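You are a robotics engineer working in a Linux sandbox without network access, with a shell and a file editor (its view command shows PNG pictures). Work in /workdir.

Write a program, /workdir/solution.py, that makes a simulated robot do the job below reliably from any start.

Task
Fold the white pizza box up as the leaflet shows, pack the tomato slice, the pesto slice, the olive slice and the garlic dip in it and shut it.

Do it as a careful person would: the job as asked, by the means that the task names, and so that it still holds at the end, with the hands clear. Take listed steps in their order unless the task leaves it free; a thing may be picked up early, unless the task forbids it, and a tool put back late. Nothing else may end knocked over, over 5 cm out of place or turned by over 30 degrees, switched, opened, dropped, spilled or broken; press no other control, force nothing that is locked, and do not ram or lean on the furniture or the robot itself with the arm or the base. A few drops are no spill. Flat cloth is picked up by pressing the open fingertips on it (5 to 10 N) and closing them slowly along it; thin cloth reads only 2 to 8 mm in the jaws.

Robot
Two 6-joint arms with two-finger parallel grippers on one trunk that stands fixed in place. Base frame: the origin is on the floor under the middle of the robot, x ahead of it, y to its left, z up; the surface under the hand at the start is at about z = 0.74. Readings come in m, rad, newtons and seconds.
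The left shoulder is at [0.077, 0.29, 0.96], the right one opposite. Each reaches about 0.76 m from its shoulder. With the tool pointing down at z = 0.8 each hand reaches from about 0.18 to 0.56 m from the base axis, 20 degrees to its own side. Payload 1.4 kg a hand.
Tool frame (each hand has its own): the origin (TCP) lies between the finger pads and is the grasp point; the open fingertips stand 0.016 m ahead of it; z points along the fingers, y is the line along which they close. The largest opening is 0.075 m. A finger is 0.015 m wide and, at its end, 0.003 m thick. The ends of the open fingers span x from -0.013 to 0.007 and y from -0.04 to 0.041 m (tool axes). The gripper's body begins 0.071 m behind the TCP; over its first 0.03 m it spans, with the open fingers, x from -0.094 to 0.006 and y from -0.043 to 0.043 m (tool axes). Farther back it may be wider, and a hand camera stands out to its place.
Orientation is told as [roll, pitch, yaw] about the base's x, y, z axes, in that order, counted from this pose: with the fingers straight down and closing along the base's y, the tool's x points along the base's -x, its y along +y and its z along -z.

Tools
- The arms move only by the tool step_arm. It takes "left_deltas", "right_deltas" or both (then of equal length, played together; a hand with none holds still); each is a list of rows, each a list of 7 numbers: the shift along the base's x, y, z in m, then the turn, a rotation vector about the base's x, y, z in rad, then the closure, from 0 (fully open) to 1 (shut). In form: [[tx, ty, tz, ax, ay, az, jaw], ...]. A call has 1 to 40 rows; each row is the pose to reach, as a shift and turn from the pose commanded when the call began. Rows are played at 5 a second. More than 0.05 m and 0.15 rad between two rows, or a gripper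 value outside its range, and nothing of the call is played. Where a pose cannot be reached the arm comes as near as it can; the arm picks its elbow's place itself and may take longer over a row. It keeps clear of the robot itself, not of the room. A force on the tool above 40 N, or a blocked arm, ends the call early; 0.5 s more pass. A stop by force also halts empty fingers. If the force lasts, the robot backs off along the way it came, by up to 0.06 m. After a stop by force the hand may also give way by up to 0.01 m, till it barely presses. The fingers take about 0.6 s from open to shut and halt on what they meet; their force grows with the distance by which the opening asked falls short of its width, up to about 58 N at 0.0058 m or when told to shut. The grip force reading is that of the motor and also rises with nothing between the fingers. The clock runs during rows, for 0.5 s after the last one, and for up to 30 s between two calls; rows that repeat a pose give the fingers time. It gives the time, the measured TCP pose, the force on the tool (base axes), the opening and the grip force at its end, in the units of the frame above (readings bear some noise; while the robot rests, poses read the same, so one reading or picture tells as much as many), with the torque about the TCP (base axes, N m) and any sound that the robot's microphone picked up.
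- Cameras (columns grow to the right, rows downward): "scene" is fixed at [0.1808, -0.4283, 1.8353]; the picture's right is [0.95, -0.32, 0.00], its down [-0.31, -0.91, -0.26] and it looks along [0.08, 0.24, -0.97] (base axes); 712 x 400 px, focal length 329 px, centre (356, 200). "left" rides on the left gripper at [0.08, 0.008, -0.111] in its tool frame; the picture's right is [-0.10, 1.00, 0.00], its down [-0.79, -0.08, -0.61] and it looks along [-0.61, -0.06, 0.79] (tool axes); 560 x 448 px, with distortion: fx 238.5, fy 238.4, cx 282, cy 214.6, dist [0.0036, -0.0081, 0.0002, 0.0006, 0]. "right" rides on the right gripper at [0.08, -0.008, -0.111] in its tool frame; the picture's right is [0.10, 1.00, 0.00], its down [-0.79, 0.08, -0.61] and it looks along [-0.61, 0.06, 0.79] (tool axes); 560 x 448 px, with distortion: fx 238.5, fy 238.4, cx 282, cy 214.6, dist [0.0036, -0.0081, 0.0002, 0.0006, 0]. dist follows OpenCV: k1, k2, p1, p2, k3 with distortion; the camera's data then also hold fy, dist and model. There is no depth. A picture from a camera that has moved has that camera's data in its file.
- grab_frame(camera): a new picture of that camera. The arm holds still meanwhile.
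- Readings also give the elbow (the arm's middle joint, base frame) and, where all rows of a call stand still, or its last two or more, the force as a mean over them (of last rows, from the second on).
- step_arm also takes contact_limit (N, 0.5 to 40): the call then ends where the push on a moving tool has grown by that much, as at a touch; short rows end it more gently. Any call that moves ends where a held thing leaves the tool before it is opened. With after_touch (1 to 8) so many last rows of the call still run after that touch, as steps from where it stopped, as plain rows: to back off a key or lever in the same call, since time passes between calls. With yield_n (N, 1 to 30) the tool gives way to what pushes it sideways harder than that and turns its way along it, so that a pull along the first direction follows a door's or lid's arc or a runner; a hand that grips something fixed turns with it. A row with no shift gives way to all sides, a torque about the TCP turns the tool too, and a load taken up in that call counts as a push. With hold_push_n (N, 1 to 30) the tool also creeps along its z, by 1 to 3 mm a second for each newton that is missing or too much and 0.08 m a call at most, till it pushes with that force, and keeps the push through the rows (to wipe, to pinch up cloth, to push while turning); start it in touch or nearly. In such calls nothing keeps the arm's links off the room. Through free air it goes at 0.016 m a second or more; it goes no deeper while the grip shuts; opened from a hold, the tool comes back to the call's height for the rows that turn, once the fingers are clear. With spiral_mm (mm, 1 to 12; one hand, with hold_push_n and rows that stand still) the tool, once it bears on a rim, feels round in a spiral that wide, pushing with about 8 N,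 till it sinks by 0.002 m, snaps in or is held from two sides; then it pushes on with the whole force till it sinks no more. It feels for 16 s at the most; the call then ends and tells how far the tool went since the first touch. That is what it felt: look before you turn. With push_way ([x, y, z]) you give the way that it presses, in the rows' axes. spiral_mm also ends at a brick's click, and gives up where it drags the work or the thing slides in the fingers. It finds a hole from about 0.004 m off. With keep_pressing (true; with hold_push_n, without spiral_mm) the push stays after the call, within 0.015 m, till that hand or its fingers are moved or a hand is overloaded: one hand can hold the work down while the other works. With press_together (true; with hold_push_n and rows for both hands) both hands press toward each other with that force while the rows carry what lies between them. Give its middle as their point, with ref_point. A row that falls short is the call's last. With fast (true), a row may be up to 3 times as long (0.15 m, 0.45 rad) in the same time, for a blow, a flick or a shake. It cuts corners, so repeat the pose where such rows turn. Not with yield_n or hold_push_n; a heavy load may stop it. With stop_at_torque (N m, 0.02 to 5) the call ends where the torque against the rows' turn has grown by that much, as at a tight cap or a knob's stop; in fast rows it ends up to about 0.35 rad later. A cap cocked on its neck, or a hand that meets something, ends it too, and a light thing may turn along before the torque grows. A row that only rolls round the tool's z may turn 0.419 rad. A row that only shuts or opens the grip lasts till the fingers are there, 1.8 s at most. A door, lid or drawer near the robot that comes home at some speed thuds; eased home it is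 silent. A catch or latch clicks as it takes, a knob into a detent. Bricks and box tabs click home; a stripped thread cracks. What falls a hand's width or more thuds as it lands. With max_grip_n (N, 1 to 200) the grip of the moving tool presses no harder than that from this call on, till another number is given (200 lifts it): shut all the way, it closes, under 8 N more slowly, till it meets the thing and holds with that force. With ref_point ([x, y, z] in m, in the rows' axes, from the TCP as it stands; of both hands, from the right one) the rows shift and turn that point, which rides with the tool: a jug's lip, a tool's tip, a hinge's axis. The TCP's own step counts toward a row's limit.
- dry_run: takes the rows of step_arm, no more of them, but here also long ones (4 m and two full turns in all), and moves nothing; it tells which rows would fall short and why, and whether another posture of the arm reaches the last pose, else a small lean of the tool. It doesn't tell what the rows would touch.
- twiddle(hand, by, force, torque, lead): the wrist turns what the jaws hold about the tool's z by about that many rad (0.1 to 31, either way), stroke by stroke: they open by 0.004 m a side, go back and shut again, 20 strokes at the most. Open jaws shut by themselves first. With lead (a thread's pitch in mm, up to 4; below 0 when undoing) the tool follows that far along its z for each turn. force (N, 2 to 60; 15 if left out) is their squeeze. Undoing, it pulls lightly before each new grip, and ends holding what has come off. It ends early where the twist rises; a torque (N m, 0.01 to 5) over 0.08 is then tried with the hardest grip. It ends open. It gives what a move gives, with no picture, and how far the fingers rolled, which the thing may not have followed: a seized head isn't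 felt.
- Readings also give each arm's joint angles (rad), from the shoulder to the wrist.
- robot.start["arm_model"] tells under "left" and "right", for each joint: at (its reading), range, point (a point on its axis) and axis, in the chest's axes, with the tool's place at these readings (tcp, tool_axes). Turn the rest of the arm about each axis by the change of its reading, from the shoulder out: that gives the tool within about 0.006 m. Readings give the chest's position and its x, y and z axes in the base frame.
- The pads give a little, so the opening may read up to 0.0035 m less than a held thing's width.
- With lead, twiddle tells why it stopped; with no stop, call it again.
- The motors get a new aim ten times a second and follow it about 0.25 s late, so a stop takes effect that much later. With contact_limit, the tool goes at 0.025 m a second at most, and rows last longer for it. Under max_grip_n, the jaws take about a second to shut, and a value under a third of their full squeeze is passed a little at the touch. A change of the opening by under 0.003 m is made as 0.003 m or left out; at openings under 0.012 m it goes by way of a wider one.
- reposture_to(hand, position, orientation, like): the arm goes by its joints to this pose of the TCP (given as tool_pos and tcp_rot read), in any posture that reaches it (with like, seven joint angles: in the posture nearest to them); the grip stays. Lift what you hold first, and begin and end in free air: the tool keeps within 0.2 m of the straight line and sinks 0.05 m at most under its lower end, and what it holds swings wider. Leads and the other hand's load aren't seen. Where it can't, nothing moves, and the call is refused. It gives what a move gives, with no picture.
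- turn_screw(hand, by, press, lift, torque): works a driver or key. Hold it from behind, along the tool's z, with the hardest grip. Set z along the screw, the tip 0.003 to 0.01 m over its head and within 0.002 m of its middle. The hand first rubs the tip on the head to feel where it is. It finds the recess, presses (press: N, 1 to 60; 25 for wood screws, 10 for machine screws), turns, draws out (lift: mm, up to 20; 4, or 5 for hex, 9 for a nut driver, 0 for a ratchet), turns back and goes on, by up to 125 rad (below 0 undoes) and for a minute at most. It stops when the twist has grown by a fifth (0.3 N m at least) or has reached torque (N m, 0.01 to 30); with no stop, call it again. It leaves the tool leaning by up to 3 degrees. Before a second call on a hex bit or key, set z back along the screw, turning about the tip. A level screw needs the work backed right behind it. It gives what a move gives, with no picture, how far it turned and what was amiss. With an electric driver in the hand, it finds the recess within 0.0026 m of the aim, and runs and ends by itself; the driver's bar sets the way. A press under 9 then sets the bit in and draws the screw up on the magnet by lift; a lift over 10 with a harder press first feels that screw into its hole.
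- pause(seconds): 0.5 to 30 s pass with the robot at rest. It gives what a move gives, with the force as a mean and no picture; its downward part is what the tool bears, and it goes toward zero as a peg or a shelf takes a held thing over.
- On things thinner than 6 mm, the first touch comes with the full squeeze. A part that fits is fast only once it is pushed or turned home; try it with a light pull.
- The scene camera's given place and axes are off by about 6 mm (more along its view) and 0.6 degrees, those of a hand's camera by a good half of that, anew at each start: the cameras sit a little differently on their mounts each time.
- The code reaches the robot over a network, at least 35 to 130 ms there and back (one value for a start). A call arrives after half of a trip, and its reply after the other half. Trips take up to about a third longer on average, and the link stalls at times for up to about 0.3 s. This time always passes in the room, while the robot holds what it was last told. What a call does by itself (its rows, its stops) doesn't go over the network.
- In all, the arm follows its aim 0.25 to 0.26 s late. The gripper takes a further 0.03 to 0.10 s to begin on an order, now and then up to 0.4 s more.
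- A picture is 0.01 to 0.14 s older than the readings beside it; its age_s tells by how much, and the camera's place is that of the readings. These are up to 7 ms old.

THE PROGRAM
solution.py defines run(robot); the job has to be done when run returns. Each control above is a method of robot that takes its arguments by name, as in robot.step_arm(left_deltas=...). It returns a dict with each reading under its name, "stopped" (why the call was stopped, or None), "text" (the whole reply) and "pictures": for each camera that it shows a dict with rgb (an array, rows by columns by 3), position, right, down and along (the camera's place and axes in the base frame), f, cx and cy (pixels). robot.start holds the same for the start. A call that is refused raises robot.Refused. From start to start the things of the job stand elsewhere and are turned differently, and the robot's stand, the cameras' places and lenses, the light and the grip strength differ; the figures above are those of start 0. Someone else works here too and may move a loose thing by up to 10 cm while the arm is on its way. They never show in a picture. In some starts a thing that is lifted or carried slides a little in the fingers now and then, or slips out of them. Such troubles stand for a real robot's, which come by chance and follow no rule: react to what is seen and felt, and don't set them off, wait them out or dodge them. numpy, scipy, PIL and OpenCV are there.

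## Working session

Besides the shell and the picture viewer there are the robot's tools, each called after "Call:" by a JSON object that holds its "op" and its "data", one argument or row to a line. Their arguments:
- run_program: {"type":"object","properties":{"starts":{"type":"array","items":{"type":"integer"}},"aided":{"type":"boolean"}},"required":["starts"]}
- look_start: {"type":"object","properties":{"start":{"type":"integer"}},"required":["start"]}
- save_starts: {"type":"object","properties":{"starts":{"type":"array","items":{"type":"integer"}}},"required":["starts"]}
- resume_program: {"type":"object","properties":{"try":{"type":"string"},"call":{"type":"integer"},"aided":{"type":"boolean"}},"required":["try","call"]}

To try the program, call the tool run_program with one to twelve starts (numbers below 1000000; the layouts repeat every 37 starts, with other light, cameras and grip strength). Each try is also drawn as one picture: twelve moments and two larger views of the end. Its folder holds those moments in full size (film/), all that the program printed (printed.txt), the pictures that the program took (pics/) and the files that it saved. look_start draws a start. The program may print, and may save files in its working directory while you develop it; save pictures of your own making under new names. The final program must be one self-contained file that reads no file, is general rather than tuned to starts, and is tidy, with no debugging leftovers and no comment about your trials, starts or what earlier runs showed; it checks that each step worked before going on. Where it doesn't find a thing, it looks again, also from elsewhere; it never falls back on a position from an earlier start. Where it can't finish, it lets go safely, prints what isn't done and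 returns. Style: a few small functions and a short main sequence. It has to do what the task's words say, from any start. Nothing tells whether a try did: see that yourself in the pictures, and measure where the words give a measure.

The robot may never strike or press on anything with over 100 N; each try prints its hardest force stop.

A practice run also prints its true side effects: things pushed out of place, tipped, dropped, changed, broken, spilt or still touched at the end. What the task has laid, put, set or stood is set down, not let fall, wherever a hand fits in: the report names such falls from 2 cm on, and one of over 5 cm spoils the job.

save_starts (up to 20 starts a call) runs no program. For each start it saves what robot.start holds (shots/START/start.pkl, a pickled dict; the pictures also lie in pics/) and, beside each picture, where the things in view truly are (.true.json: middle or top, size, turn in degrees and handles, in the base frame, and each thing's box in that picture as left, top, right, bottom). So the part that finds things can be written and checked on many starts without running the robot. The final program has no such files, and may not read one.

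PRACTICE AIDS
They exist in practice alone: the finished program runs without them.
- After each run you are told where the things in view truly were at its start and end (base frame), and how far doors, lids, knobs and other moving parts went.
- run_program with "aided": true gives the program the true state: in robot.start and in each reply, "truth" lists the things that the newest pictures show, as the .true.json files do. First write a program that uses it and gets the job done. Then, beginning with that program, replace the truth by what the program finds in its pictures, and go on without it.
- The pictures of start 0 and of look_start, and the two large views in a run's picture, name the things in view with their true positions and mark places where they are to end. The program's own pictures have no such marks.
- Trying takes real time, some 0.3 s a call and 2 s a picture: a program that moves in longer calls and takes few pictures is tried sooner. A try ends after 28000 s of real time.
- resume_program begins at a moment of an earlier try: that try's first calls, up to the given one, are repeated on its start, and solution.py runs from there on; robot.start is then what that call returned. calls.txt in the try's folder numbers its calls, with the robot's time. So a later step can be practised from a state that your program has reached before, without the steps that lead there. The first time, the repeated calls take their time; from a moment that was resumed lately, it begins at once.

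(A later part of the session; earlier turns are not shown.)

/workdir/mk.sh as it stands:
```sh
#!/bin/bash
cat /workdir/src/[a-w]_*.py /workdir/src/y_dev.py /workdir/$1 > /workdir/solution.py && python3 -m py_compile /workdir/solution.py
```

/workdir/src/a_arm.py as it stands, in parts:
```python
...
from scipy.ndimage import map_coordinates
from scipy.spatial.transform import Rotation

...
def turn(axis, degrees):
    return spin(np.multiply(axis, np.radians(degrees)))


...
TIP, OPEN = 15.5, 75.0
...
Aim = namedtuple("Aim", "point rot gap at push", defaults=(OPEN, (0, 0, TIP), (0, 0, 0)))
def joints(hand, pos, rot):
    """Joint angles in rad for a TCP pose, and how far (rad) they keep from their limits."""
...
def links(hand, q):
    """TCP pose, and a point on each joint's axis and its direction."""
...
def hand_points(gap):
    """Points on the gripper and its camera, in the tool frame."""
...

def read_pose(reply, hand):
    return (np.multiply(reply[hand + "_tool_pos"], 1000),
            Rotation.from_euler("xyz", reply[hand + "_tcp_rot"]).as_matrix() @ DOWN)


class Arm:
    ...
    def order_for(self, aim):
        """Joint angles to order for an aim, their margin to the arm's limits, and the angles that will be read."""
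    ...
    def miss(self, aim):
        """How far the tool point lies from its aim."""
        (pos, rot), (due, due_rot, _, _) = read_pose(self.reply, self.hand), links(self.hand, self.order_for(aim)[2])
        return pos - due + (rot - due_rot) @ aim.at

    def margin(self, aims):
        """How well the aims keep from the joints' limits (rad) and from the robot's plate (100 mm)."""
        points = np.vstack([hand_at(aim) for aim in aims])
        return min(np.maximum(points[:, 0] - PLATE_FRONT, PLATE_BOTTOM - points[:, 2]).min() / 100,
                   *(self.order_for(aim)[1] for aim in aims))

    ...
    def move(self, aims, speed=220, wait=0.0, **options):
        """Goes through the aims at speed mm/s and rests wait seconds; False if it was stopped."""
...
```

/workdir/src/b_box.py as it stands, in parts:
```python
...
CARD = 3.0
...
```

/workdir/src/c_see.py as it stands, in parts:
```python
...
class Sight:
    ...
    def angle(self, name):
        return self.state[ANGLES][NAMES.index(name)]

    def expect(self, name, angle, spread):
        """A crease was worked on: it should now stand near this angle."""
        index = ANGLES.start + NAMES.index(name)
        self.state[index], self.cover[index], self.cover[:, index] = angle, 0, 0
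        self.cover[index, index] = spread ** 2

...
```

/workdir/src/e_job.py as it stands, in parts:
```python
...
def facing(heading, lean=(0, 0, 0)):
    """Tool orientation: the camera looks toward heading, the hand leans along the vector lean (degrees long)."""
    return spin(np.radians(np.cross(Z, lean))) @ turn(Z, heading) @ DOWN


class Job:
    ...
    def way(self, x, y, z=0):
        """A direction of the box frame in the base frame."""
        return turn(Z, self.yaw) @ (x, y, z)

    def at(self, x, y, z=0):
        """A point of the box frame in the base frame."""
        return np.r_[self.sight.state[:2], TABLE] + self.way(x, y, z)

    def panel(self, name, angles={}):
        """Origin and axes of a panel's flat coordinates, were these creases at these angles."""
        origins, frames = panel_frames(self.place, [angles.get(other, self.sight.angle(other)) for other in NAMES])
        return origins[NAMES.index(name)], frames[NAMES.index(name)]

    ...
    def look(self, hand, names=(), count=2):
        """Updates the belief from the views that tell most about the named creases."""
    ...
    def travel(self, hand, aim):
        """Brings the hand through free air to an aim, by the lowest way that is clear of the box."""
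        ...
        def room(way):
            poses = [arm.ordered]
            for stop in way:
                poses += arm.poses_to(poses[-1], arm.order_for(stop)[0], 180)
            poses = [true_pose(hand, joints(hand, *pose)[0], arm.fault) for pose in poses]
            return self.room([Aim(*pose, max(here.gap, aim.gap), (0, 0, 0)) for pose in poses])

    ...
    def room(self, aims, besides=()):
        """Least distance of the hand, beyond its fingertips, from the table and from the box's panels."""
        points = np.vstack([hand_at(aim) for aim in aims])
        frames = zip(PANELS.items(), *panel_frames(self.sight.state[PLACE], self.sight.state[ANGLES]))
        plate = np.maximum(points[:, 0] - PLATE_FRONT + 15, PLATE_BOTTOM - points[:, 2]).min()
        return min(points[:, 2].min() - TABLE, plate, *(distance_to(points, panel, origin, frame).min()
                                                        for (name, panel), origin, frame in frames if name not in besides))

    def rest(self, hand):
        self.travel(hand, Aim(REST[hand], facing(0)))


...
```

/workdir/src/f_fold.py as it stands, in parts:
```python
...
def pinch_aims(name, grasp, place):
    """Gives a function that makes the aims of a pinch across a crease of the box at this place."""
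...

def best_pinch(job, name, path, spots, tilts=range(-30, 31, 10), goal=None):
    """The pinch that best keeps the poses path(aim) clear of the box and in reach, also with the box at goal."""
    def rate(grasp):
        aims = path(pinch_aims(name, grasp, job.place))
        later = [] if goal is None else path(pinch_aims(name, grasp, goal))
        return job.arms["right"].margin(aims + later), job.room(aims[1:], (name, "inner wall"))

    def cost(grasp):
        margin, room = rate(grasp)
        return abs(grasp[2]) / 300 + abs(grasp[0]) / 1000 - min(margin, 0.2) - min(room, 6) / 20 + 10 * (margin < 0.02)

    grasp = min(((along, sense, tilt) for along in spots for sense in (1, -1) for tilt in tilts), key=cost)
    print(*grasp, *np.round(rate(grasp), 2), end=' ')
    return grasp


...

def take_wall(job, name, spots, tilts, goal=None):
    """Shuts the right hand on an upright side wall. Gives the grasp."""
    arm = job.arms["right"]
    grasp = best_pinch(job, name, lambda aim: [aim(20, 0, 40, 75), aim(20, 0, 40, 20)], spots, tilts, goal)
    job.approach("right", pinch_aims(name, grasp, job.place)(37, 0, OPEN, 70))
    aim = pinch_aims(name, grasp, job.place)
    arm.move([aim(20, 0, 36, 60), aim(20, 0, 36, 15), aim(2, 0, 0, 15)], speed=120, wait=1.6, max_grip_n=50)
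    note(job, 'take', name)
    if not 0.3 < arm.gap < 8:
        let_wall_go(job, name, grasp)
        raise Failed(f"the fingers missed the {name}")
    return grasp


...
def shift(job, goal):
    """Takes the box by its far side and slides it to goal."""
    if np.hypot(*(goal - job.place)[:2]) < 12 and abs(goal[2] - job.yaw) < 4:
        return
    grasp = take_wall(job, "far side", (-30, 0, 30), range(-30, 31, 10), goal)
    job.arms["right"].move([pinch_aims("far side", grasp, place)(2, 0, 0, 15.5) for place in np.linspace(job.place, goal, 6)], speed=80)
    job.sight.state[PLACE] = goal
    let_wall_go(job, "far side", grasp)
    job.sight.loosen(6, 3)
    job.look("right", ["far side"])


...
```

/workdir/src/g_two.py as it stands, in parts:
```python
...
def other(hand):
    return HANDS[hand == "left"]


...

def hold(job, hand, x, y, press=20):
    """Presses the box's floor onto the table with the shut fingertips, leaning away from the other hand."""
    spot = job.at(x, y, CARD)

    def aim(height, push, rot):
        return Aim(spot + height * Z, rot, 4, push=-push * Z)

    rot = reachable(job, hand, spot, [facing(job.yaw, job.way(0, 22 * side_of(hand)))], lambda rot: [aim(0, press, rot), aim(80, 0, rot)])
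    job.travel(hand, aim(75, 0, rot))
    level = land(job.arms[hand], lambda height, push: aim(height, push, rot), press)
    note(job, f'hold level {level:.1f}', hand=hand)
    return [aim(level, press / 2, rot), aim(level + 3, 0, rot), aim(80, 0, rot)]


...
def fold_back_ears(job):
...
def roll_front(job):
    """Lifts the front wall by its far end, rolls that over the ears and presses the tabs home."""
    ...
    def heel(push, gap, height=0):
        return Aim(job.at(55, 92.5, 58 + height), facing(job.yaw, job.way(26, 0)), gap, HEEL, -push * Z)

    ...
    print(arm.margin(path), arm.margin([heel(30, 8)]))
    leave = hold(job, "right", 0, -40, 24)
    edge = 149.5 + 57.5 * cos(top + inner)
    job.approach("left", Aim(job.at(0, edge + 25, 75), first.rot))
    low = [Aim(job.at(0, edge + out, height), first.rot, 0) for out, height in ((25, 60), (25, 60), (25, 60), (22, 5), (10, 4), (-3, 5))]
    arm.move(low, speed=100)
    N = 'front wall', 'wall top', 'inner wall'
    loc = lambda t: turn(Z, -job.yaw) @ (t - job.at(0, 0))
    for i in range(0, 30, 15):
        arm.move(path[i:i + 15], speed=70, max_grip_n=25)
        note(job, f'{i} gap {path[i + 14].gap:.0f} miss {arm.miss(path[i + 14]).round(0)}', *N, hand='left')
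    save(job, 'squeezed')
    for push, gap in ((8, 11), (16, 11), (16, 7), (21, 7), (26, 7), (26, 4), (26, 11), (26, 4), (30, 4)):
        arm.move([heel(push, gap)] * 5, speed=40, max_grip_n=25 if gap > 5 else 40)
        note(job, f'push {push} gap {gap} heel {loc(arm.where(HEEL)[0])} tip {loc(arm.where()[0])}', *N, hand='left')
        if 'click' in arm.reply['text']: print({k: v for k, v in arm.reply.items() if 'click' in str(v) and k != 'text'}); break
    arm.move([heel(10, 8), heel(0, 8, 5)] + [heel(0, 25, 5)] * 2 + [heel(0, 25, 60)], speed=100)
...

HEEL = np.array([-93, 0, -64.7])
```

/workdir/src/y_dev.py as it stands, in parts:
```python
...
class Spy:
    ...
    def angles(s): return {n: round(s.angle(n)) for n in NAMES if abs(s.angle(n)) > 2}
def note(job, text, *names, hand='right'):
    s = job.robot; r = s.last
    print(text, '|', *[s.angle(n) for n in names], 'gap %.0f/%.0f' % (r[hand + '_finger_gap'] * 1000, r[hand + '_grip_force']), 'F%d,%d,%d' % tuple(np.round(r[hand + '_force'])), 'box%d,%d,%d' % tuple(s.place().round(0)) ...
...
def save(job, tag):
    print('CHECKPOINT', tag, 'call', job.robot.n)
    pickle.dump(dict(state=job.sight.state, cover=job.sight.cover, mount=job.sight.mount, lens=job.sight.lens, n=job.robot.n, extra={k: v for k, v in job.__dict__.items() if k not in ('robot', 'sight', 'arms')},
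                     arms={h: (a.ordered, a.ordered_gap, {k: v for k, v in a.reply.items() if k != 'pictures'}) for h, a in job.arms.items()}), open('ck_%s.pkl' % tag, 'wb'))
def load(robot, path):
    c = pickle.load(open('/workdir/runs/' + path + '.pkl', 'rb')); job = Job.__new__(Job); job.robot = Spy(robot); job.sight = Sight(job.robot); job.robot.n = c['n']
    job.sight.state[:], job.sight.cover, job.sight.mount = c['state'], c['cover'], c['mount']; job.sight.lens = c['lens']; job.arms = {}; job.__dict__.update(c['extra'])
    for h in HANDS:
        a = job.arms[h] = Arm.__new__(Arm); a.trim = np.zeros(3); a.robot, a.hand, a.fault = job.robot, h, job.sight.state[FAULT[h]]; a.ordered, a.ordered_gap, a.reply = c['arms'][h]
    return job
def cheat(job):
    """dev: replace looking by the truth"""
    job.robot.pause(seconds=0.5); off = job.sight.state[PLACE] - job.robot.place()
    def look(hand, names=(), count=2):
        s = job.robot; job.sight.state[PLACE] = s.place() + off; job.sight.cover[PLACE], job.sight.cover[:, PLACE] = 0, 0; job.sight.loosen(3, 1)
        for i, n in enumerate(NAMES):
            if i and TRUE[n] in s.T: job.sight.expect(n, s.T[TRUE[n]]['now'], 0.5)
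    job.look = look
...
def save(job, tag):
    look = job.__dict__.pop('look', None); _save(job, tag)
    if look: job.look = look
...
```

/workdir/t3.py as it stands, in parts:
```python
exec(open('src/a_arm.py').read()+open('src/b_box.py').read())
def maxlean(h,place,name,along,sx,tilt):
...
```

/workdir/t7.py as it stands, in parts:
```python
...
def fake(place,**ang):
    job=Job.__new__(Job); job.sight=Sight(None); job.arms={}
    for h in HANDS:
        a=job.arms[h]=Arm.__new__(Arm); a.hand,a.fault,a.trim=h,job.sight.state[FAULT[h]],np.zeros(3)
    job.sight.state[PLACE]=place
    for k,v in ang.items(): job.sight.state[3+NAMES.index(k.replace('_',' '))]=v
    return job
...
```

Call:
{"op": "resume_program", "data": {
  "try": "057_start8",
  "call": 293,
  "aided": true
}}

```text
start 8: the program ran to its end; ended at 776 s after 6 calls; force stops 1, the hardest at 40 N; side effects: slice box is still touched; picture: runs/059_start8/film.png
truly, at the start (base frame, m): white pizza box middle [0.399, -0.154, 0.741], turned -171.0 degrees; tomato slice middle [0.366, 0.359, 0.749], turned 42.0 degrees; white pizza box inside top [0.399, -0.156, 0.743], turned -171.0 degrees; pesto slice middle [0.314, 0.171, 0.749], turned 22.0 degrees; olive slice middle [0.558, 0.223, 0.749], turned 63.0 degrees; garlic dip middle [0.426, 0.245, 0.751], turned -50.0 degrees; white pizza box right front ear middle [0.263, -0.052, 0.741], turned to -0.0 degrees (shut 90.0, open 0.0); white pizza box front wall middle [0.38, -0.032, 0.741], turned to -0.0 degrees (shut 90.0, open 0.0); white pizza box wall top middle [0.375, -0.003, 0.741], turned to -0.0 degrees (shut 90.0, open 0.0); white pizza box right side middle [0.282, -0.173, 0.741], turned to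 0.0 degrees (shut 90.0, open 0.0); white pizza box inner wall middle [0.371, 0.026, 0.741], turned to -0.0 degrees (shut 90.0, open 0.0); white pizza box left front ear middle [0.497, -0.015, 0.741], turned to -0.0 degrees (shut 90.0, open 0.0); white pizza box left side middle [0.516, -0.136, 0.741], turned to 0.0 degrees (shut 90.0, open 0.0); white pizza box right back ear middle [0.302, -0.294, 0.741], turned to 0.0 degrees (shut 90.0, open 0.0); white pizza box back wall middle [0.418, -0.276, 0.741], turned to -0.0 degrees (shut 90.0, open 0.0); white pizza box left back ear middle [0.535, -0.257, 0.741], turned to 0.0 degrees (shut 90.0, open 0.0)
truly, at the end (base frame, m): white pizza box middle [0.376, -0.105, 0.741], turned -180.0 degrees; tomato slice middle [0.366, 0.359, 0.749], turned 42.0 degrees; white pizza box inside top [0.376, -0.107, 0.743], turned -180.0 degrees; pesto slice middle [0.314, 0.171, 0.749], turned 22.0 degrees; olive slice middle [0.558, 0.223, 0.749], turned 63.0 degrees; garlic dip middle [0.426, 0.245, 0.751], turned -50.0 degrees; white pizza box right front ear middle [0.313, -0.012, 0.769], turned to 89.6 degrees (shut 90.0, open 0.0); white pizza box front wall middle [0.376, -0.008, 0.768], turned to 89.6 degrees (shut 90.0, open 0.0); white pizza box inner wall middle [0.376, -0.015, 0.77], turned to 100.6 degrees (shut 90.0, open 0.0); white pizza box wall top middle [0.376, -0.012, 0.795], turned to 78.5 degrees (shut 90.0, open 0.0); white pizza box back wall middle [0.377, -0.228, 0.741], turned to 0.0 degrees (shut 90.0, open 0.0); white pizza box left side middle [0.468, -0.105, 0.768], turned to 88.8 degrees (shut 90.0, open 0.0); white pizza box right side middle [0.284, -0.106, 0.768], turned to 88.9 degrees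 (shut 90.0, open 0.0); white pizza box left back ear middle [0.473, -0.227, 0.768], turned to -8.7 degrees (shut 90.0, open 0.0); white pizza box right back ear middle [0.278, -0.227, 0.768], turned to -13.0 degrees (shut 90.0, open 0.0); white pizza box lid middle [0.377, -0.346, 0.741], turned to -0.0 degrees (shut 90.0, open 0.0)
truly, parts that move: white pizza box right front ear turns from 90 (shut) to 0 (open) degrees: -0 at the start, -0 to 90.1 on the way, 89.6 at the end; white pizza box front wall turns from 90 (shut) to 0 (open) degrees: -0 at the start, -0 to 90.6 on the way, 89.6 at the end; white pizza box wall top turns from 90 (shut) to 0 (open) degrees: -0 at the start, -0 to 80.2 on the way, 78.5 at the end; white pizza box right side turns from 90 (shut) to 0 (open) degrees: 0 at the start, 0 to 90 on the way, 88.9 at the end; white pizza box inner wall turns from 90 (shut) to 0 (open) degrees: -0 at the start, -0 to 131.8 on the way, 100.6 at the end; white pizza box left front ear turns from 90 (shut) to 0 (open) degrees: -0 at the start, -0 to 90.6 on the way, 89.6 at the end; white pizza box left side turns from 90 (shut) to 0 (open) degrees: 0 at the start, 0 to 89.7 on the way, 88.8 at the end; white pizza box right back ear turns from 90 (shut) to 0 (open) degrees: 0 at the start, -13 to 0 on the way, -13 at the end
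push 8 gap 0 | 90.6 56.7 122.5 gap 8/44 F9,-1,13 box376,-105,0 
push 26 gap 0 | 90.5 58.1 121.2 gap 8/44 F13,0,28 box376,-105,0 
   ! 297 stopped in row 1 (left hand): the force on the tool passed its limit at 40 N 
push 26 gap 11.5 | 90.3 67.9 105.1 gap 17/0 F2,-1,7 box376,-105,0 
   ! 298  heard: click, click
push 20 gap 0 | 89.6 80.2 100.1 gap 9/8 F3,1,25 box376,-105,0 
{'heard': 'click, click'}
off | 89.6 78.5 100.6 gap 24/0 F-2,2,1 box376,-105,0
```

```bash
cd /workdir; python3 - <<'E'
p='src/g_two.py'; s=open(p).read()
i=s.index("    for i in range(0, 30, 15):"); j=s.index("HEEL = np.array")
s=s[:i]+'''    arm.move(path, speed=70, max_grip_n=25)
    arm.move([heel(5, 0)], speed=40, wait=1.4, max_grip_n=58)
    for push, grip in ((20, 13), (22, 11), (24, 15), (27, 12), (29, 14)):
        arm.move([heel(8, 14)] * 2 + [heel(push, 14)], speed=40, wait=2)
        note(job, f'push {push}', *N, hand='left')
        arm.move([heel(push, 0)], wait=2.6, max_grip_n=grip)
        note(job, f'grip {grip}', *N, hand='left')
        if "click" in str(arm.reply.get("heard")):
            arm.move([heel(28, 11)], wait=1.6)
            break
    arm.move([heel(10, 11), heel(0, 25, 5), heel(0, 25, 5), Aim(job.at(-55, 92, 75), facing(job.yaw), 25)], speed=100)
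    note(job, 'off', *N, hand='left')
    job.arms["right"].move(leave)
    for name in N:
        job.sight.expect(name, 90, 3)


def raise_lid(job):
    """Takes the lid by its flap and swings it up together with the back wall."""
    arm = job.arms["right"]
    leave = hold(job, "left", 0, 65)
    grasp = take_wall(job, "flap", (-20, 0, 20), range(-30, 31, 10))
    pinch, pivot = pinch_aims("flap", grasp, job.place), job.at(0, -96.5, CARD / 2)

    def aim(angle, gap=0, out=0):
        held, swing = pinch(2, 0, gap, 15), turn(job.way(-1, 0), angle)
        rot = turn(job.way(-1, 0), angle * 0.75) @ held.rot
        return Aim(pivot + swing @ (held.point - pivot) - out * rot[:, 2], rot, gap, (held.at[0], 0, TIP))

    print(arm.margin([aim(a) for a in range(0, 91, 10)]))
    for a in (30, 60, 90):
        arm.move([aim(angle) for angle in np.linspace(a - 30, a, 5)], speed=120, wait=8 * (a == 90))
        note(job, f'{a} {arm.miss(aim(a))}', 'back wall', 'lid', 'flap', 'far back ear')
    arm.move([aim(angle) for angle in np.linspace(90, 52, 6)] + [aim(52, 30)] * 3 + [aim(52, 30, 50)], speed=120)
    note(job, 'off', 'back wall', 'lid', 'flap', 'far back ear')
    job.arms["left"].move(leave)
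    job.sight.expect("back wall", 50, 8)


'''+s[j:]
open(p,'w').write(s)
E
cat > x2.py <<'E'
def run(robot):
    job=load(robot,'050_start8/ck_ears'); cheat(job)
    roll_front(job); job.rest('right'); job.look('left'); print(job.robot.angles()); save(job,'front')
    fold_back_ears(job); print(job.robot.angles()); save(job,'backears')
    raise_lid(job); print(job.robot.angles()); save(job,'lid')
E
./mk.sh x2.py
```

```text
(no output)
```

Call:
{"op": "resume_program", "data": {
  "try": "050_start8",
  "call": 284,
  "aided": true
}}

```text
start 8: the program crashed; ended at 888 s after 44 calls; force stops 0; side effects: slice box is still touched; slice box flap is still touched; slice box roll is still touched; slice box inner is still touched; slice box does not stay where it was left; picture: runs/060_start8/film.png
truly, at the start (base frame, m): white pizza box middle [0.399, -0.154, 0.741], turned -171.0 degrees; tomato slice middle [0.366, 0.359, 0.749], turned 42.0 degrees; white pizza box inside top [0.399, -0.156, 0.743], turned -171.0 degrees; pesto slice middle [0.314, 0.171, 0.749], turned 22.0 degrees; olive slice middle [0.558, 0.223, 0.749], turned 63.0 degrees; garlic dip middle [0.426, 0.245, 0.751], turned -50.0 degrees; white pizza box right front ear middle [0.263, -0.052, 0.741], turned to -0.0 degrees (shut 90.0, open 0.0); white pizza box front wall middle [0.38, -0.032, 0.741], turned to -0.0 degrees (shut 90.0, open 0.0); white pizza box wall top middle [0.375, -0.003, 0.741], turned to -0.0 degrees (shut 90.0, open 0.0); white pizza box right side middle [0.282, -0.173, 0.741], turned to 0.0 degrees (shut 90.0, open 0.0); white pizza box inner wall middle [0.371, 0.026, 0.741], turned to -0.0 degrees (shut 90.0, open 0.0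); white pizza box left front ear middle [0.497, -0.015, 0.741], turned to -0.0 degrees (shut 90.0, open 0.0); white pizza box left side middle [0.516, -0.136, 0.741], turned to 0.0 degrees (shut 90.0, open 0.0); white pizza box right back ear middle [0.302, -0.294, 0.741], turned to 0.0 degrees (shut 90.0, open 0.0); white pizza box back wall middle [0.418, -0.276, 0.741], turned to -0.0 degrees (shut 90.0, open 0.0); white pizza box left back ear middle [0.535, -0.257, 0.741], turned to 0.0 degrees (shut 90.0, open 0.0)
truly, at the end (base frame, m): white pizza box middle [0.376, -0.1, 0.763], turned -180.0 degrees; tomato slice middle [0.366, 0.359, 0.749], turned 42.0 degrees; white pizza box inside top [0.376, -0.101, 0.764], turned -180.0 degrees; pesto slice middle [0.314, 0.171, 0.749], turned 22.0 degrees; olive slice middle [0.558, 0.223, 0.749], turned 63.0 degrees; garlic dip middle [0.426, 0.245, 0.751], turned -50.0 degrees; white pizza box lid flap middle [0.376, -0.403, 0.894], turned to 91.7 degrees (shut 90.0, open 0.0); white pizza box inner wall middle [0.376, -0.007, 0.769], turned to 91.9 degrees (shut 90.0, open 0.0); white pizza box front wall middle [0.376, 0.0, 0.767], turned to 89.5 degrees (shut 90.0, open 0.0); white pizza box wall top middle [0.376, 0.003, 0.794], turned to 87.3 degrees (shut 90.0, open 0.0); white pizza box left front ear middle [0.438, -0.003, 0.768], turned to 89.6 degrees (shut 90.0, open 0.0); white pizza box right front ear middle [0.313, -0.003, 0.768], turned to 89.6 degrees (shut 90.0, open 0.0); white pizza box lid middle [0.376, -0.329, 0.837], turned to 6.0 degrees (shut 90.0, open 0.0); white pizza box left side middle [0.468, -0.094, 0.789], turned to 89.2 degrees (shut 90.0, open 0.0); white pizza box right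 side middle [0.284, -0.094, 0.789], turned to 89.6 degrees (shut 90.0, open 0.0); white pizza box left lid wing middle [0.464, -0.323, 0.857], turned to 87.2 degrees (shut 90.0, open 0.0)
truly, parts that move: white pizza box right front ear turns from 90 (shut) to 0 (open) degrees: -0 at the start, -0 to 90.5 on the way, 89.6 at the end; white pizza box front wall turns from 90 (shut) to 0 (open) degrees: -0 at the start, -0 to 90.6 on the way, 89.5 at the end; white pizza box wall top turns from 90 (shut) to 0 (open) degrees: -0 at the start, -0 to 88.3 on the way, 87.3 at the end; white pizza box right side turns from 90 (shut) to 0 (open) degrees: 0 at the start, 0 to 89.8 on the way, 89.6 at the end; white pizza box inner wall turns from 90 (shut) to 0 (open) degrees: -0 at the start, -0 to 132.4 on the way, 91.9 at the end; white pizza box left front ear turns from 90 (shut) to 0 (open) degrees: -0 at the start, -0 to 90.6 on the way, 89.6 at the end; white pizza box left side turns from 90 (shut) to 0 (open) degrees: 0 at the start, 0 to 89.8 on the way, 89.2 at the end; white pizza box right back ear turns from 90 (shut) to 0 (open) degrees: 0 at the start, -13 to 147.1 on the way, 87.4 at the end
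0.07601071037673135 0.09678480325437055
hold level -0.0 | gap 2/0 F0,-1,26 box376,-105,0 
push 20 | 90.4 60.5 111.0 gap 14/2 F1,0,20 box376,-105,0 
grip 13 | 90.2 62.9 115.5 gap 10/10 F2,0,21 box376,-105,0 
push 22 | 90.2 71.2 101.0 gap 14/1 F0,0,21 box376,-105,0 
grip 11 | 89.5 71.5 101.7 gap 13/8 F0,1,22 box376,-105,0 
   ! 298  heard: click, click
push 24 | 90.2 80.8 98.3 gap 14/0 F1,-1,21 box376,-105,0 
grip 15 | 89.6 81.2 99.2 gap 10/12 F1,1,22 box376,-105,0 
push 27 | 90.5 82.0 97.7 gap 14/0 F0,2,22 box376,-105,0 
grip 12 | 89.6 84.0 96.5 gap 10/12 F4,-1,25 box376,-105,0 
push 29 | 90.5 87.2 93.0 gap 13/0 F1,1,24 box376,-105,0 
grip 14 | 89.5 88.3 92.2 gap 9/16 F2,-1,27 box376,-105,0 
off | 89.5 87.6 91.6 gap 24/0 F2,-2,0 box376,-105,0 
{'front wall': 90, 'wall top': 88, 'inner wall': 92, 'flap': 87, 'far side': 89, 'far front ear': 90, 'near side': 89, 'near wing': 88, 'near front ear': 90, 'near back ear': -13}
CHECKPOINT front call 306
hold level 1.0 | gap 4/0 F0,1,22 box376,-105,0 
far back ear miss [5.5 0.2 0.4] trim [-0.5  0.9 -0.4] | 147.6 89.2 gap 0/43 F0,-2,0 box376,-105,0 
near back ear miss [-4.3  0.5 -0.8] trim [ 0.7 -1.1  1.6] | 147.1 89.6 gap 0/42 F0,-1,-1 box376,-105,0 
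{'flap': 87, 'far side': 89, 'far wing': 87, 'far back ear': 88, 'near side': 90, 'near wing': 88, 'near front ear': 90, 'near back ear': 87}
CHECKPOINT backears call 321
hold level 11.4 | gap 3/0 F0,-4,18 box376,-101,0 14
0 -1 0 0.59 36.91    see 326 right 78 6 err [ 9.4 -1.8  0.1] {'lid': (-3, 3), 'flap': (67, 19)}
take | 93.7 gap 2/58 F-1,3,1 box375,-102,0 10
-1.0665236654506693
30 [ 3.7 -9.2  3.9] | nan 6.0 91.7 nan gap 2/57 F-4,-3,1 box376,-100,0 13
Traceback (most recent call last):
  File "solution.py", line 1114, in run
    raise_lid(job); print(job.robot.angles()); save(job,'lid')
    ~~~~~~~~~^^^^^
  File "solution.py", line 1030, in raise_lid
    arm.move([aim(angle) for angle in np.linspace(a - 30, a, 5)], speed=120, wait=8 * (a == 90))
    ~~~~~~~~^^^^^^^^^^^^^^^^^^^^^^^^^^^^^^^^^^^^^^^^^^^^^^^^^^^^^^^^^^^^^^^^^^^^^^^^^^^^^^^^^^^^
  File "solution.py", line 196, in move
    raise Failed(f"the {self.hand} arm does not reach {np.round(aim.point)}")
<run_path>.Failed: the right arm does not reach [ 385. -302.  953.]
```

```bash
cd /workdir; cat > t10.py <<'E'
from t7 import *
np.set_printoptions(precision=2,suppress=True,linewidth=170)
for place in ((385,-100,0),(365,-80,5),(385,-160,0)):
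  job=fake(place); arm=job.arms['right']; pivot=job.at(0,-96.5,1.5)
  for sense in (1,-1):
    for tilt in (-30,-15,0,15,30):
      for share in (0.5,0.75):
        pinch=pinch_aims('flap',(0,sense,tilt),job.place)
        def aim(angle):
            held, swing = pinch(2, 0, 0, 15), turn(job.way(-1, 0), angle)
            return Aim(pivot + swing @ (held.point - pivot), turn(job.way(-1, 0), angle * share) @ held.rot, 0, (held.at[0], 0, TIP))
        m=np.array([arm.margin([aim(a)]) for a in range(0,91,15)])
        if m[0]>0: print(place,sense,tilt,share,m, np.degrees(arm.order_for(aim(75))[0]).round())
E
python3 t10.py
```

```text
(385, -100, 0) -1 -30 0.5 [ 0.06 -0.03 -0.17 -0.35 -0.61 -0.89 -0.96] [ 18.  71.  14. 139. -20.  36.]
(385, -100, 0) -1 -30 0.75 [ 0.06 -0.02 -0.16 -0.39 -0.75 -1.03 -1.16] [ 21.  77.  14. 147. -29.  53.]
(385, -100, 0) -1 -15 0.5 [ 0.47  0.36  0.21  0.02 -0.22 -0.51 -0.85] [ 21.  53.  41. 117. -27.  34.]
(385, -100, 0) -1 -15 0.75 [ 0.47  0.38  0.22 -0.02 -0.34 -0.79 -1.1 ] [ 26.  66.  29. 133. -38.  50.]
(385, -100, 0) -1 0 0.5 [ 0.84  0.71  0.55  0.35  0.12 -0.16 -0.53] [ 24.  37.  64.  97. -33.  30.]
(385, -100, 0) -1 0 0.75 [ 0.84  0.74  0.57  0.33  0.01 -0.41 -1.02] [ 29.  49.  57. 112. -46.  45.]
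(385, -100, 0) -1 15 0.5 [ 0.75  0.75  0.75  0.69  0.45  0.18 -0.14] [ 28.  23.  83.  78. -40.  24.]
(385, -100, 0) -1 15 0.75 [ 0.75  0.75  0.75  0.7   0.38 -0.06 -0.59] [ 33.  35.  77.  91. -54.  37.]
(385, -100, 0) -1 30 0.5 [0.48 0.48 0.48 0.48 0.48 0.48 0.24] [ 31.   9. 102.  56. -45.  16.]
(385, -100, 0) -1 30 0.75 [ 0.48  0.48  0.48  0.48  0.48  0.38 -0.18] [ 37.  20.  98.  66. -61.  23.]
(365, -80, 5) -1 -30 0.5 [ 0.06 -0.03 -0.16 -0.33 -0.57 -0.89 -0.96] [ 22.  71.  14. 139. -21.  35.]
(365, -80, 5) -1 -30 0.75 [ 0.06 -0.01 -0.15 -0.37 -0.7  -1.03 -1.16] [ 25.  77.  14. 147. -30.  53.]
(365, -80, 5) -1 -15 0.5 [ 0.48  0.37  0.22  0.03 -0.2  -0.48 -0.85] [ 25.  51.  45. 115. -27.  33.]
(365, -80, 5) -1 -15 0.75 [ 0.48  0.39  0.23  0.   -0.31 -0.73 -1.1 ] [ 30.  62.  36. 130. -38.  49.]
(365, -80, 5) -1 0 0.5 [ 0.84  0.72  0.56  0.37  0.14 -0.14 -0.47] [ 29.  36.  66.  96. -34.  29.]
(365, -80, 5) -1 0 0.75 [ 0.84  0.74  0.59  0.35  0.03 -0.38 -1.01] [ 34.  47.  60. 110. -46.  44.]
(365, -80, 5) -1 15 0.5 [ 0.83  0.8   0.77  0.7   0.47  0.2  -0.11] [ 32.  22.  85.  76. -39.  23.]
(365, -80, 5) -1 15 0.75 [ 0.83  0.8   0.75  0.7   0.4  -0.03 -0.55] [ 37.  33.  79.  89. -54.  35.]
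(365, -80, 5) -1 30 0.5 [0.56 0.54 0.51 0.46 0.41 0.35 0.27] [ 35.   8. 104.  55. -45.  14.]
(365, -80, 5) -1 30 0.75 [ 0.56  0.53  0.5   0.45  0.4   0.34 -0.14] [ 41.  19. 100.  64. -61.  21.]
(385, -160, 0) -1 -15 0.5 [ 0.41  0.34  0.23  0.08 -0.12 -0.35 -0.64] [ 14.  45.  55. 108. -31.  26.]
(385, -160, 0) -1 -15 0.75 [ 0.41  0.37  0.27  0.08 -0.19 -0.54 -1.07] [ 18.  53.  52. 119. -43.  44.]
(385, -160, 0) -1 0 0.5 [ 0.78  0.69  0.58  0.43  0.23 -0.   -0.27] [ 16.  30.  75.  88. -36.  20.]
(385, -160, 0) -1 0 0.75 [ 0.78  0.73  0.63  0.46  0.19 -0.19 -0.64] [ 22.  39.  72.  99. -50.  36.]
(385, -160, 0) -1 15 0.5 [0.75 0.75 0.75 0.75 0.58 0.35 0.08] [ 19.  16.  93.  68. -40.  12.]
(385, -160, 0) -1 15 0.75 [ 0.75  0.75  0.75  0.75  0.59  0.21 -0.29] [ 25.  25.  91.  76. -57.  23.]
(385, -160, 0) -1 30 0.5 [0.48 0.48 0.48 0.48 0.48 0.48 0.48] [ 21.   1. 112.  46. -42.   3.]
(385, -160, 0) -1 30 0.75 [0.48 0.48 0.48 0.48 0.48 0.48 0.18] [ 28.  10. 112.  47. -60.   5.]
```

```bash
cd /workdir; python3 - <<'E'
p='src/f_fold.py'; s=open(p).read()
s=s.replace('''def best_pinch(job, name, path, spots, tilts=range(-30, 31, 10), goal=None):
    """The pinch that best keeps the poses path(aim) clear of the box and in reach, also with the box at goal."""
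    def rate(grasp):
        aims = path(pinch_aims(name, grasp, job.place))
        later = [] if goal is None else path(pinch_aims(name, grasp, goal))
        return job.arms["right"].margin(aims + later), job.room(aims[1:], (name, "inner wall"))
''','''def best_pinch(job, name, path, spots, tilts=range(-30, 31, 10), later=lambda grasp: []):
    """The pinch that best keeps the aims path(aim) clear of the box, and these and later(grasp) in reach."""
    def rate(grasp):
        aims = path(pinch_aims(name, grasp, job.place))
        return job.arms["right"].margin(aims + later(grasp)), job.room(aims[1:], (name, "inner wall"))
''')
s=s.replace("def take_wall(job, name, spots, tilts, goal=None):","def take_wall(job, name, spots, tilts=range(-30, 31, 10), later=lambda grasp: []):")
s=s.replace("spots, tilts, goal)\n    job.approach","spots, tilts, later)\n    job.approach")
s=s.replace('''    grasp = take_wall(job, "far side", (-30, 0, 30), range(-30, 31, 10), goal)
''','''    grasp = take_wall(job, "far side", (-30, 0, 30), later=lambda grasp: [pinch_aims("far side", grasp, goal)(20, 0, 40, h) for h in (20, 75)])
''')
open(p,'w').write(s)
p='src/g_two.py'; s=open(p).read()
s=s.replace('''def hold(job, hand, x, y, press=20):''','''def hold(job, hand, x, y, press=20, z=CARD):''').replace("spot = job.at(x, y, CARD)","spot = job.at(x, y, z)")
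i=s.index("def raise_lid"); j=s.index("HEEL = np.array")
s=s[:i]+'''def raise_lid(job):
    """Takes the lid by its flap and swings it up together with the back wall."""
    arm, hinge, pivot = job.arms["right"], job.way(-1, 0), job.at(0, -96.5, CARD / 2)

    def aim(grasp, angle, gap=0, out=0):
        held = pinch_aims("flap", grasp, job.place)(2, 0, gap, 15)
        rot = turn(hinge, angle * 0.65) @ held.rot
        return Aim(pivot + turn(hinge, angle) @ (held.point - pivot) - out * rot[:, 2], rot, gap, (held.at[0], 0, TIP))

    leave = hold(job, "left", 0, 35)
    grasp = take_wall(job, "flap", (-20, 0, 20), later=lambda grasp: [aim(grasp, 90), aim(grasp, 45, 40, 50)])
    arm.move([aim(grasp, angle) for angle in np.linspace(0, 90, 13)], speed=120, wait=2)
    note(job, f'up {arm.miss(aim(grasp, 90))}', 'back wall', 'lid', 'flap', 'far back ear')
    arm.move([aim(grasp, angle) for angle in np.linspace(90, 45, 6)] + [aim(grasp, 45, 40)] * 3 + [aim(grasp, 45, 40, 50)], speed=120)
    note(job, 'off', 'back wall', 'lid', 'flap', 'far back ear')
    job.arms["left"].move(leave)
    job.sight.expect("back wall", 45, 8)


def shut_lid(job):
    """The left fingers hold the front wall and guide the flap in, while the right ones push the lid over."""
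    arm = job.arms["right"]
    wall, lid = job.sight.angle("back wall"), job.sight.angle("lid")

    def aim(wall, lid, radius, lean, off, push=1.5):
        origin, frame = job.panel("lid", {"back wall": wall, "lid": lid})
        return Aim(origin + frame @ (0, -149.5 - radius, -off), facing(job.yaw, job.way(-15, -lean)), 0, push=push * frame[:, 2])

    keys = np.array([(wall, lid, 165, 35, 10), (90, lid, 165, 30, 5), (90, 45, 140, 22, 3), (90, 82, 110, 20, 2)])
    path = [aim(*key) for a, b in zip(keys, keys[1:]) for key in np.linspace(a, b, 9)[1:]]
    print(arm.margin(path), arm.margin([aim(wall, lid, 215, 35, 35), aim(wall, lid, 165, 35, 35)]))
    N = 'back wall', 'lid', 'flap', 'far wing', 'near wing', 'far back ear'
    job.travel("right", aim(wall, lid, 215, 35, 35, 0))
    leave = hold(job, "left", 0, 90, 12, 55)
    arm.move([aim(wall, lid, 165, 35, 35, 0)])
    for i in (0, 8, 16, 20):
        arm.move(path[i:i + (8 if i < 16 else 4)], speed=100)
        note(job, f'{i}', *N)
    job.arms["left"].move(leave)
    job.rest("left")
    note(job, 'alone', *N)
    save(job, 'tucked')
    for push in (4, 10, 18):
        arm.move([aim(90, 90, 130, 15, 1.5, push)], speed=60, wait=1)
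        note(job, f'push {push}', *N)
    arm.move([aim(90, 90, 130, 15, 1.5, 5)], wait=8)
    arm.move([aim(90, 90, 130, 15, 1.5, 0), aim(90, 90, 130, 15, 20, 0)], speed=40, wait=1)
    note(job, 'off', *N)


'''+s[j:]
open(p,'w').write(s)
E
cat > x2.py <<'E'
def run(robot):
    job=load(robot,'060_start8/ck_backears'); cheat(job); job.look('right')
    raise_lid(job); job.look('right'); print(job.robot.angles()); save(job,'lid')
    shut_lid(job)
E
./mk.sh x2.py
```

```text
(no output)
```

Call:
{"op": "resume_program", "data": {
  "try": "060_start8",
  "call": 321,
  "aided": true
}}

```text
start 8: the program crashed; ended at 891 s after 8 calls; force stops 0; side effects: slice box is still touched; slice box flap is still touched; slice box left side is still touched; picture: runs/061_start8/film.png
truly, at the start (base frame, m): white pizza box middle [0.399, -0.154, 0.741], turned -171.0 degrees; tomato slice middle [0.366, 0.359, 0.749], turned 42.0 degrees; white pizza box inside top [0.399, -0.156, 0.743], turned -171.0 degrees; pesto slice middle [0.314, 0.171, 0.749], turned 22.0 degrees; olive slice middle [0.558, 0.223, 0.749], turned 63.0 degrees; garlic dip middle [0.426, 0.245, 0.751], turned -50.0 degrees; white pizza box right front ear middle [0.263, -0.052, 0.741], turned to -0.0 degrees (shut 90.0, open 0.0); white pizza box front wall middle [0.38, -0.032, 0.741], turned to -0.0 degrees (shut 90.0, open 0.0); white pizza box wall top middle [0.375, -0.003, 0.741], turned to -0.0 degrees (shut 90.0, open 0.0); white pizza box right side middle [0.282, -0.173, 0.741], turned to 0.0 degrees (shut 90.0, open 0.0); white pizza box inner wall middle [0.371, 0.026, 0.741], turned to -0.0 degrees (shut 90.0, open 0.0); white pizza box left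 front ear middle [0.497, -0.015, 0.741], turned to -0.0 degrees (shut 90.0, open 0.0); white pizza box left side middle [0.516, -0.136, 0.741], turned to 0.0 degrees (shut 90.0, open 0.0); white pizza box right back ear middle [0.302, -0.294, 0.741], turned to 0.0 degrees (shut 90.0, open 0.0); white pizza box back wall middle [0.418, -0.276, 0.741], turned to -0.0 degrees (shut 90.0, open 0.0); white pizza box left back ear middle [0.535, -0.257, 0.741], turned to 0.0 degrees (shut 90.0, open 0.0)
truly, at the end (base frame, m): white pizza box middle [0.377, -0.106, 0.741], turned -179.0 degrees; tomato slice middle [0.366, 0.359, 0.749], turned 42.0 degrees; white pizza box inside top [0.377, -0.107, 0.743], turned -179.0 degrees; pesto slice middle [0.314, 0.171, 0.749], turned 22.0 degrees; olive slice middle [0.558, 0.223, 0.749], turned 63.0 degrees; garlic dip middle [0.426, 0.245, 0.751], turned -50.0 degrees; white pizza box lid flap middle [0.378, -0.204, 0.988], turned to 59.7 degrees (shut 90.0, open 0.0); white pizza box inner wall middle [0.376, -0.016, 0.769], turned to 91.8 degrees (shut 90.0, open 0.0); white pizza box front wall middle [0.376, -0.009, 0.768], turned to 89.5 degrees (shut 90.0, open 0.0); white pizza box wall top middle [0.376, -0.012, 0.795], turned to 87.4 degrees (shut 90.0, open 0.0); white pizza box left front ear middle [0.438, -0.011, 0.768], turned to 89.6 degrees (shut 90.0, open 0.0); white pizza box right front ear middle [0.313, -0.013, 0.768], turned to 89.6 degrees (shut 90.0, open 0.0); white pizza box left side middle [0.469, -0.105, 0.768], turned to 89.2 degrees (shut 90.0, open 0.0); white pizza box right side middle [0.285, -0.107, 0.768], turned to 89.6 degrees (shut 90.0, open 0.0); white pizza box lid middle [0.378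, -0.218, 0.885], turned to 10.1 degrees (shut 90.0, open 0.0); white pizza box left lid wing middle [0.466, -0.196, 0.889], turned to 87.2 degrees (shut 90.0, open 0.0)
truly, parts that move: white pizza box right front ear turns from 90 (shut) to 0 (open) degrees: -0 at the start, -0 to 90.5 on the way, 89.6 at the end; white pizza box front wall turns from 90 (shut) to 0 (open) degrees: -0 at the start, -0 to 90.6 on the way, 89.5 at the end; white pizza box wall top turns from 90 (shut) to 0 (open) degrees: -0 at the start, -0 to 88.3 on the way, 87.4 at the end; white pizza box right side turns from 90 (shut) to 0 (open) degrees: 0 at the start, 0 to 89.8 on the way, 89.6 at the end; white pizza box inner wall turns from 90 (shut) to 0 (open) degrees: -0 at the start, -0 to 132.4 on the way, 91.8 at the end; white pizza box left front ear turns from 90 (shut) to 0 (open) degrees: -0 at the start, -0 to 90.6 on the way, 89.6 at the end; white pizza box left side turns from 90 (shut) to 0 (open) degrees: 0 at the start, 0 to 89.8 on the way, 89.2 at the end; white pizza box right back ear turns from 90 (shut) to 0 (open) degrees: 0 at the start, -13 to 147.1 on the way, 87.4 at the end
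hold level 0.8 | gap 3/0 F0,0,22 box376,-105,0 
20 -1 30 0.01 34.83 take | 89.5 gap 2/57 F-1,0,-1 box376,-105,0 
   ! 329  right hand out of reach, approached as far as the arm can: row 25 (row 25: the arm would meet the other arm; short by 0.012 m and 0.035 rad) the right forearm leant on something, up to 14 N
Traceback (most recent call last):
  File "solution.py", line 1139, in run
    raise_lid(job); job.look('right'); print(job.robot.angles()); save(job,'lid')
    ~~~~~~~~~^^^^^
  File "solution.py", line 1026, in raise_lid
    arm.move([aim(grasp, angle) for angle in np.linspace(0, 90, 13)], speed=120, wait=2)
    ~~~~~~~~^^^^^^^^^^^^^^^^^^^^^^^^^^^^^^^^^^^^^^^^^^^^^^^^^^^^^^^^^^^^^^^^^^^^^^^^^^^^
  File "solution.py", line 200, in move
    return all(self.play(steps[i:i + 40], options) for i in range(0, len(steps), 40))
  File "solution.py", line 200, in <genexpr>
    return all(self.play(steps[i:i + 40], options) for i in range(0, len(steps), 40))
               ~~~~~~~~~^^^^^^^^^^^^^^^^^^^^^^^^^^
  File "solution.py", line 212, in play
    raise Failed(f"the {self.hand} arm falls short of its aim")
<run_path>.Failed: the right arm falls short of its aim
```

```bash
cd /workdir; ls runs/061_start8/film; tail -3 runs/061_start8/calls.txt | cut -c1-400
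```

```text
00_737s.png
01_737s.png
02_777s.png
03_777s.png
04_777s.png
05_821s.png
06_821s.png
07_866s.png
08_866s.png
09_866s.png
10_891s.png
11_891s.png
327 881.5 s grab_frame
328 885.7 s step_arm
329 891.3 s step_arm
```

View /workdir/runs/061_start8/film.png

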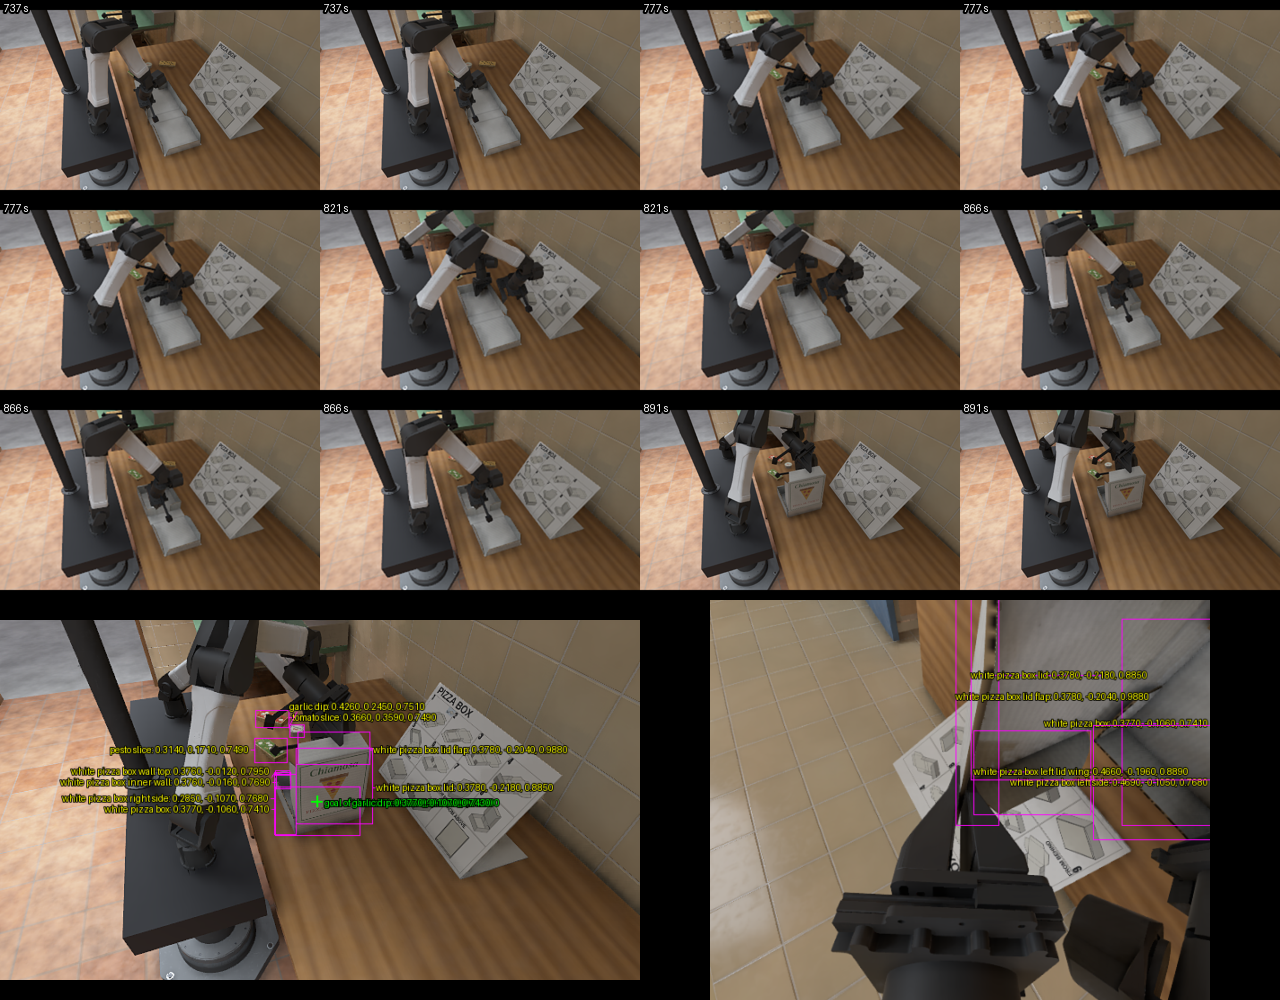

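```bash
cd /workdir; python3 - <<'E'
p='src/a_arm.py'; s=open(p).read()
s=s.replace('''def read_pose(reply, hand):''','''def arm_balls(hand, q, gap):
    """Centres and radii of balls that fill the arm and mark the hand."""
    pos, rot, points, _ = links(hand, q)
    spine = np.vstack([points[1:5], pos + rot @ (-44, 0, -110)])
    centres = np.vstack([np.linspace(a, b, count) for a, b, count in zip(spine, spine[1:], (8, 8, 3, 3))])
    fingers = pos + np.vstack([hand_points(gap), (0, 0, TIP)]) @ rot.T
    return np.vstack([centres, fingers]), np.r_[np.full(len(centres), 40), np.full(len(fingers), 5)]


def read_pose(reply, hand):''')
open(p,'w').write(s)
p='src/e_job.py'; s=open(p).read()
s=s.replace('''    def rest(self, hand):''','''    def apart(self, hand, aims, partner=None):
        """Least distance between an arm at these aims and the other arm, as it stands or at the aim partner."""
        second = self.arms[other(hand)]
        q = second.order_for(partner)[2] if partner else joints(second.hand, *read_pose(second.reply, second.hand))[0]
        centres, radii = arm_balls(second.hand, q, partner.gap if partner else second.gap)
        balls = [arm_balls(hand, self.arms[hand].order_for(aim)[2], aim.gap) for aim in aims]
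        return min((cdist(centres, points) - radii[:, None] - sizes).min() for points, sizes in balls)

    def rest(self, hand):''')
open(p,'w').write(s)
p='src/a_arm.py'; s=open(p).read()
s=s.replace("from scipy.spatial.transform","from scipy.spatial.distance import cdist\nfrom scipy.spatial.transform")
open(p,'w').write(s)
E
cat > t10.py <<'E'
from t7 import *
np.set_printoptions(precision=2,suppress=True,linewidth=170)
def test(place,tilt,share,lean,y=35):
    job=fake(place); arm=job.arms['right']; pivot=job.at(0,-96.5,1.5)
    pinch=pinch_aims('flap',(0,-1,tilt),job.place)
    def aim(angle):
        held, swing = pinch(2, 0, 0, 15), turn(job.way(-1, 0), angle)
        return Aim(pivot + swing @ (held.point - pivot), turn(job.way(-1, 0), angle * share) @ held.rot, 0, (held.at[0], 0, TIP))
    L=Aim(job.at(0,y,3),facing(job.yaw,job.way(*lean)),4,push=-20*Z)
    print(place,tilt,share,lean,'%.2f %.2f'%(arm.margin([aim(90)]),job.arms['left'].margin([L])),[round(job.apart('right',[aim(a)],L)) for a in (60,70,80,90)])
test((385,-103,0),30,0.65,(0,22))
for place in ((385,-103,0),(385,-160,0),(370,-140,-15),(370,-140,15)):
  for share in (0.4,0.5):
    for tilt in (20,30):
      for lean in ((0,22),(15,25)): test(place,tilt,share,lean)
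# ridge press case
job=fake((385,-103,0))
L=Aim(job.at(-55,92,16),turn(job.way(0,-1),10)@facing(0),8)
R=Aim(job.at(60,91,58),facing(60,(0,-20,0)),0)
print(job.apart('right',[R],L))
E
python3 t10.py
```

```text
(385, -103, 0) 30 0.65 (0, 22) 0.04 0.78 [148, 104, 58, 10]
(385, -103, 0) 20 0.4 (0, 22) 0.12 0.78 [186, 147, 107, 66]
(385, -103, 0) 20 0.4 (15, 25) 0.12 0.32 [190, 153, 114, 74]
(385, -103, 0) 30 0.4 (0, 22) 0.37 0.78 [185, 147, 107, 65]
(385, -103, 0) 30 0.4 (15, 25) 0.37 0.32 [192, 156, 118, 81]
(385, -103, 0) 20 0.5 (0, 22) -0.01 0.78 [172, 131, 88, 45]
(385, -103, 0) 20 0.5 (15, 25) -0.01 0.32 [176, 138, 98, 57]
(385, -103, 0) 30 0.5 (0, 22) 0.26 0.78 [170, 129, 87, 45]
(385, -103, 0) 30 0.5 (15, 25) 0.26 0.32 [180, 141, 101, 62]
(385, -160, 0) 20 0.4 (0, 22) 0.29 0.42 [188, 149, 109, 68]
(385, -160, 0) 20 0.4 (15, 25) 0.29 0.01 [193, 155, 116, 76]
(385, -160, 0) 30 0.4 (0, 22) 0.48 0.42 [188, 150, 110, 67]
(385, -160, 0) 30 0.4 (15, 25) 0.48 0.01 [194, 158, 120, 82]
(385, -160, 0) 20 0.5 (0, 22) 0.21 0.42 [175, 134, 90, 46]
(385, -160, 0) 20 0.5 (15, 25) 0.21 0.01 [178, 139, 100, 58]
(385, -160, 0) 30 0.5 (0, 22) 0.48 0.42 [172, 131, 89, 47]
(385, -160, 0) 30 0.5 (15, 25) 0.48 0.01 [182, 143, 103, 63]
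(370, -140, -15) 20 0.4 (0, 22) -0.01 0.32 [180, 141, 101, 60]
(370, -140, -15) 20 0.4 (15, 25) -0.01 -0.22 [194, 157, 117, 77]
(370, -140, -15) 30 0.4 (0, 22) 0.16 0.32 [179, 142, 102, 59]
(370, -140, -15) 30 0.4 (15, 25) 0.16 -0.22 [195, 158, 120, 81]
(370, -140, -15) 20 0.5 (0, 22) -0.16 0.32 [166, 125, 83, 40]
(370, -140, -15) 20 0.5 (15, 25) -0.16 -0.22 [179, 140, 100, 59]
(370, -140, -15) 30 0.5 (0, 22) 0.01 0.32 [164, 123, 82, 40]
(370, -140, -15) 30 0.5 (15, 25) 0.01 -0.22 [182, 143, 103, 62]
(370, -140, 15) 20 0.4 (0, 22) 0.48 0.64 [196, 157, 116, 75]
(370, -140, 15) 20 0.4 (15, 25) 0.48 0.71 [202, 165, 125, 84]
(370, -140, 15) 30 0.4 (0, 22) 0.42 0.64 [196, 158, 118, 74]
(370, -140, 15) 30 0.4 (15, 25) 0.42 0.71 [204, 167, 128, 89]
(370, -140, 15) 20 0.5 (0, 22) 0.45 0.64 [183, 142, 98, 53]
(370, -140, 15) 20 0.5 (15, 25) 0.45 0.71 [187, 148, 108, 66]
(370, -140, 15) 30 0.5 (0, 22) 0.40 0.64 [181, 139, 96, 53]
(370, -140, 15) 30 0.5 (15, 25) 0.40 0.71 [191, 152, 111, 69]
1.8914662523567394
```

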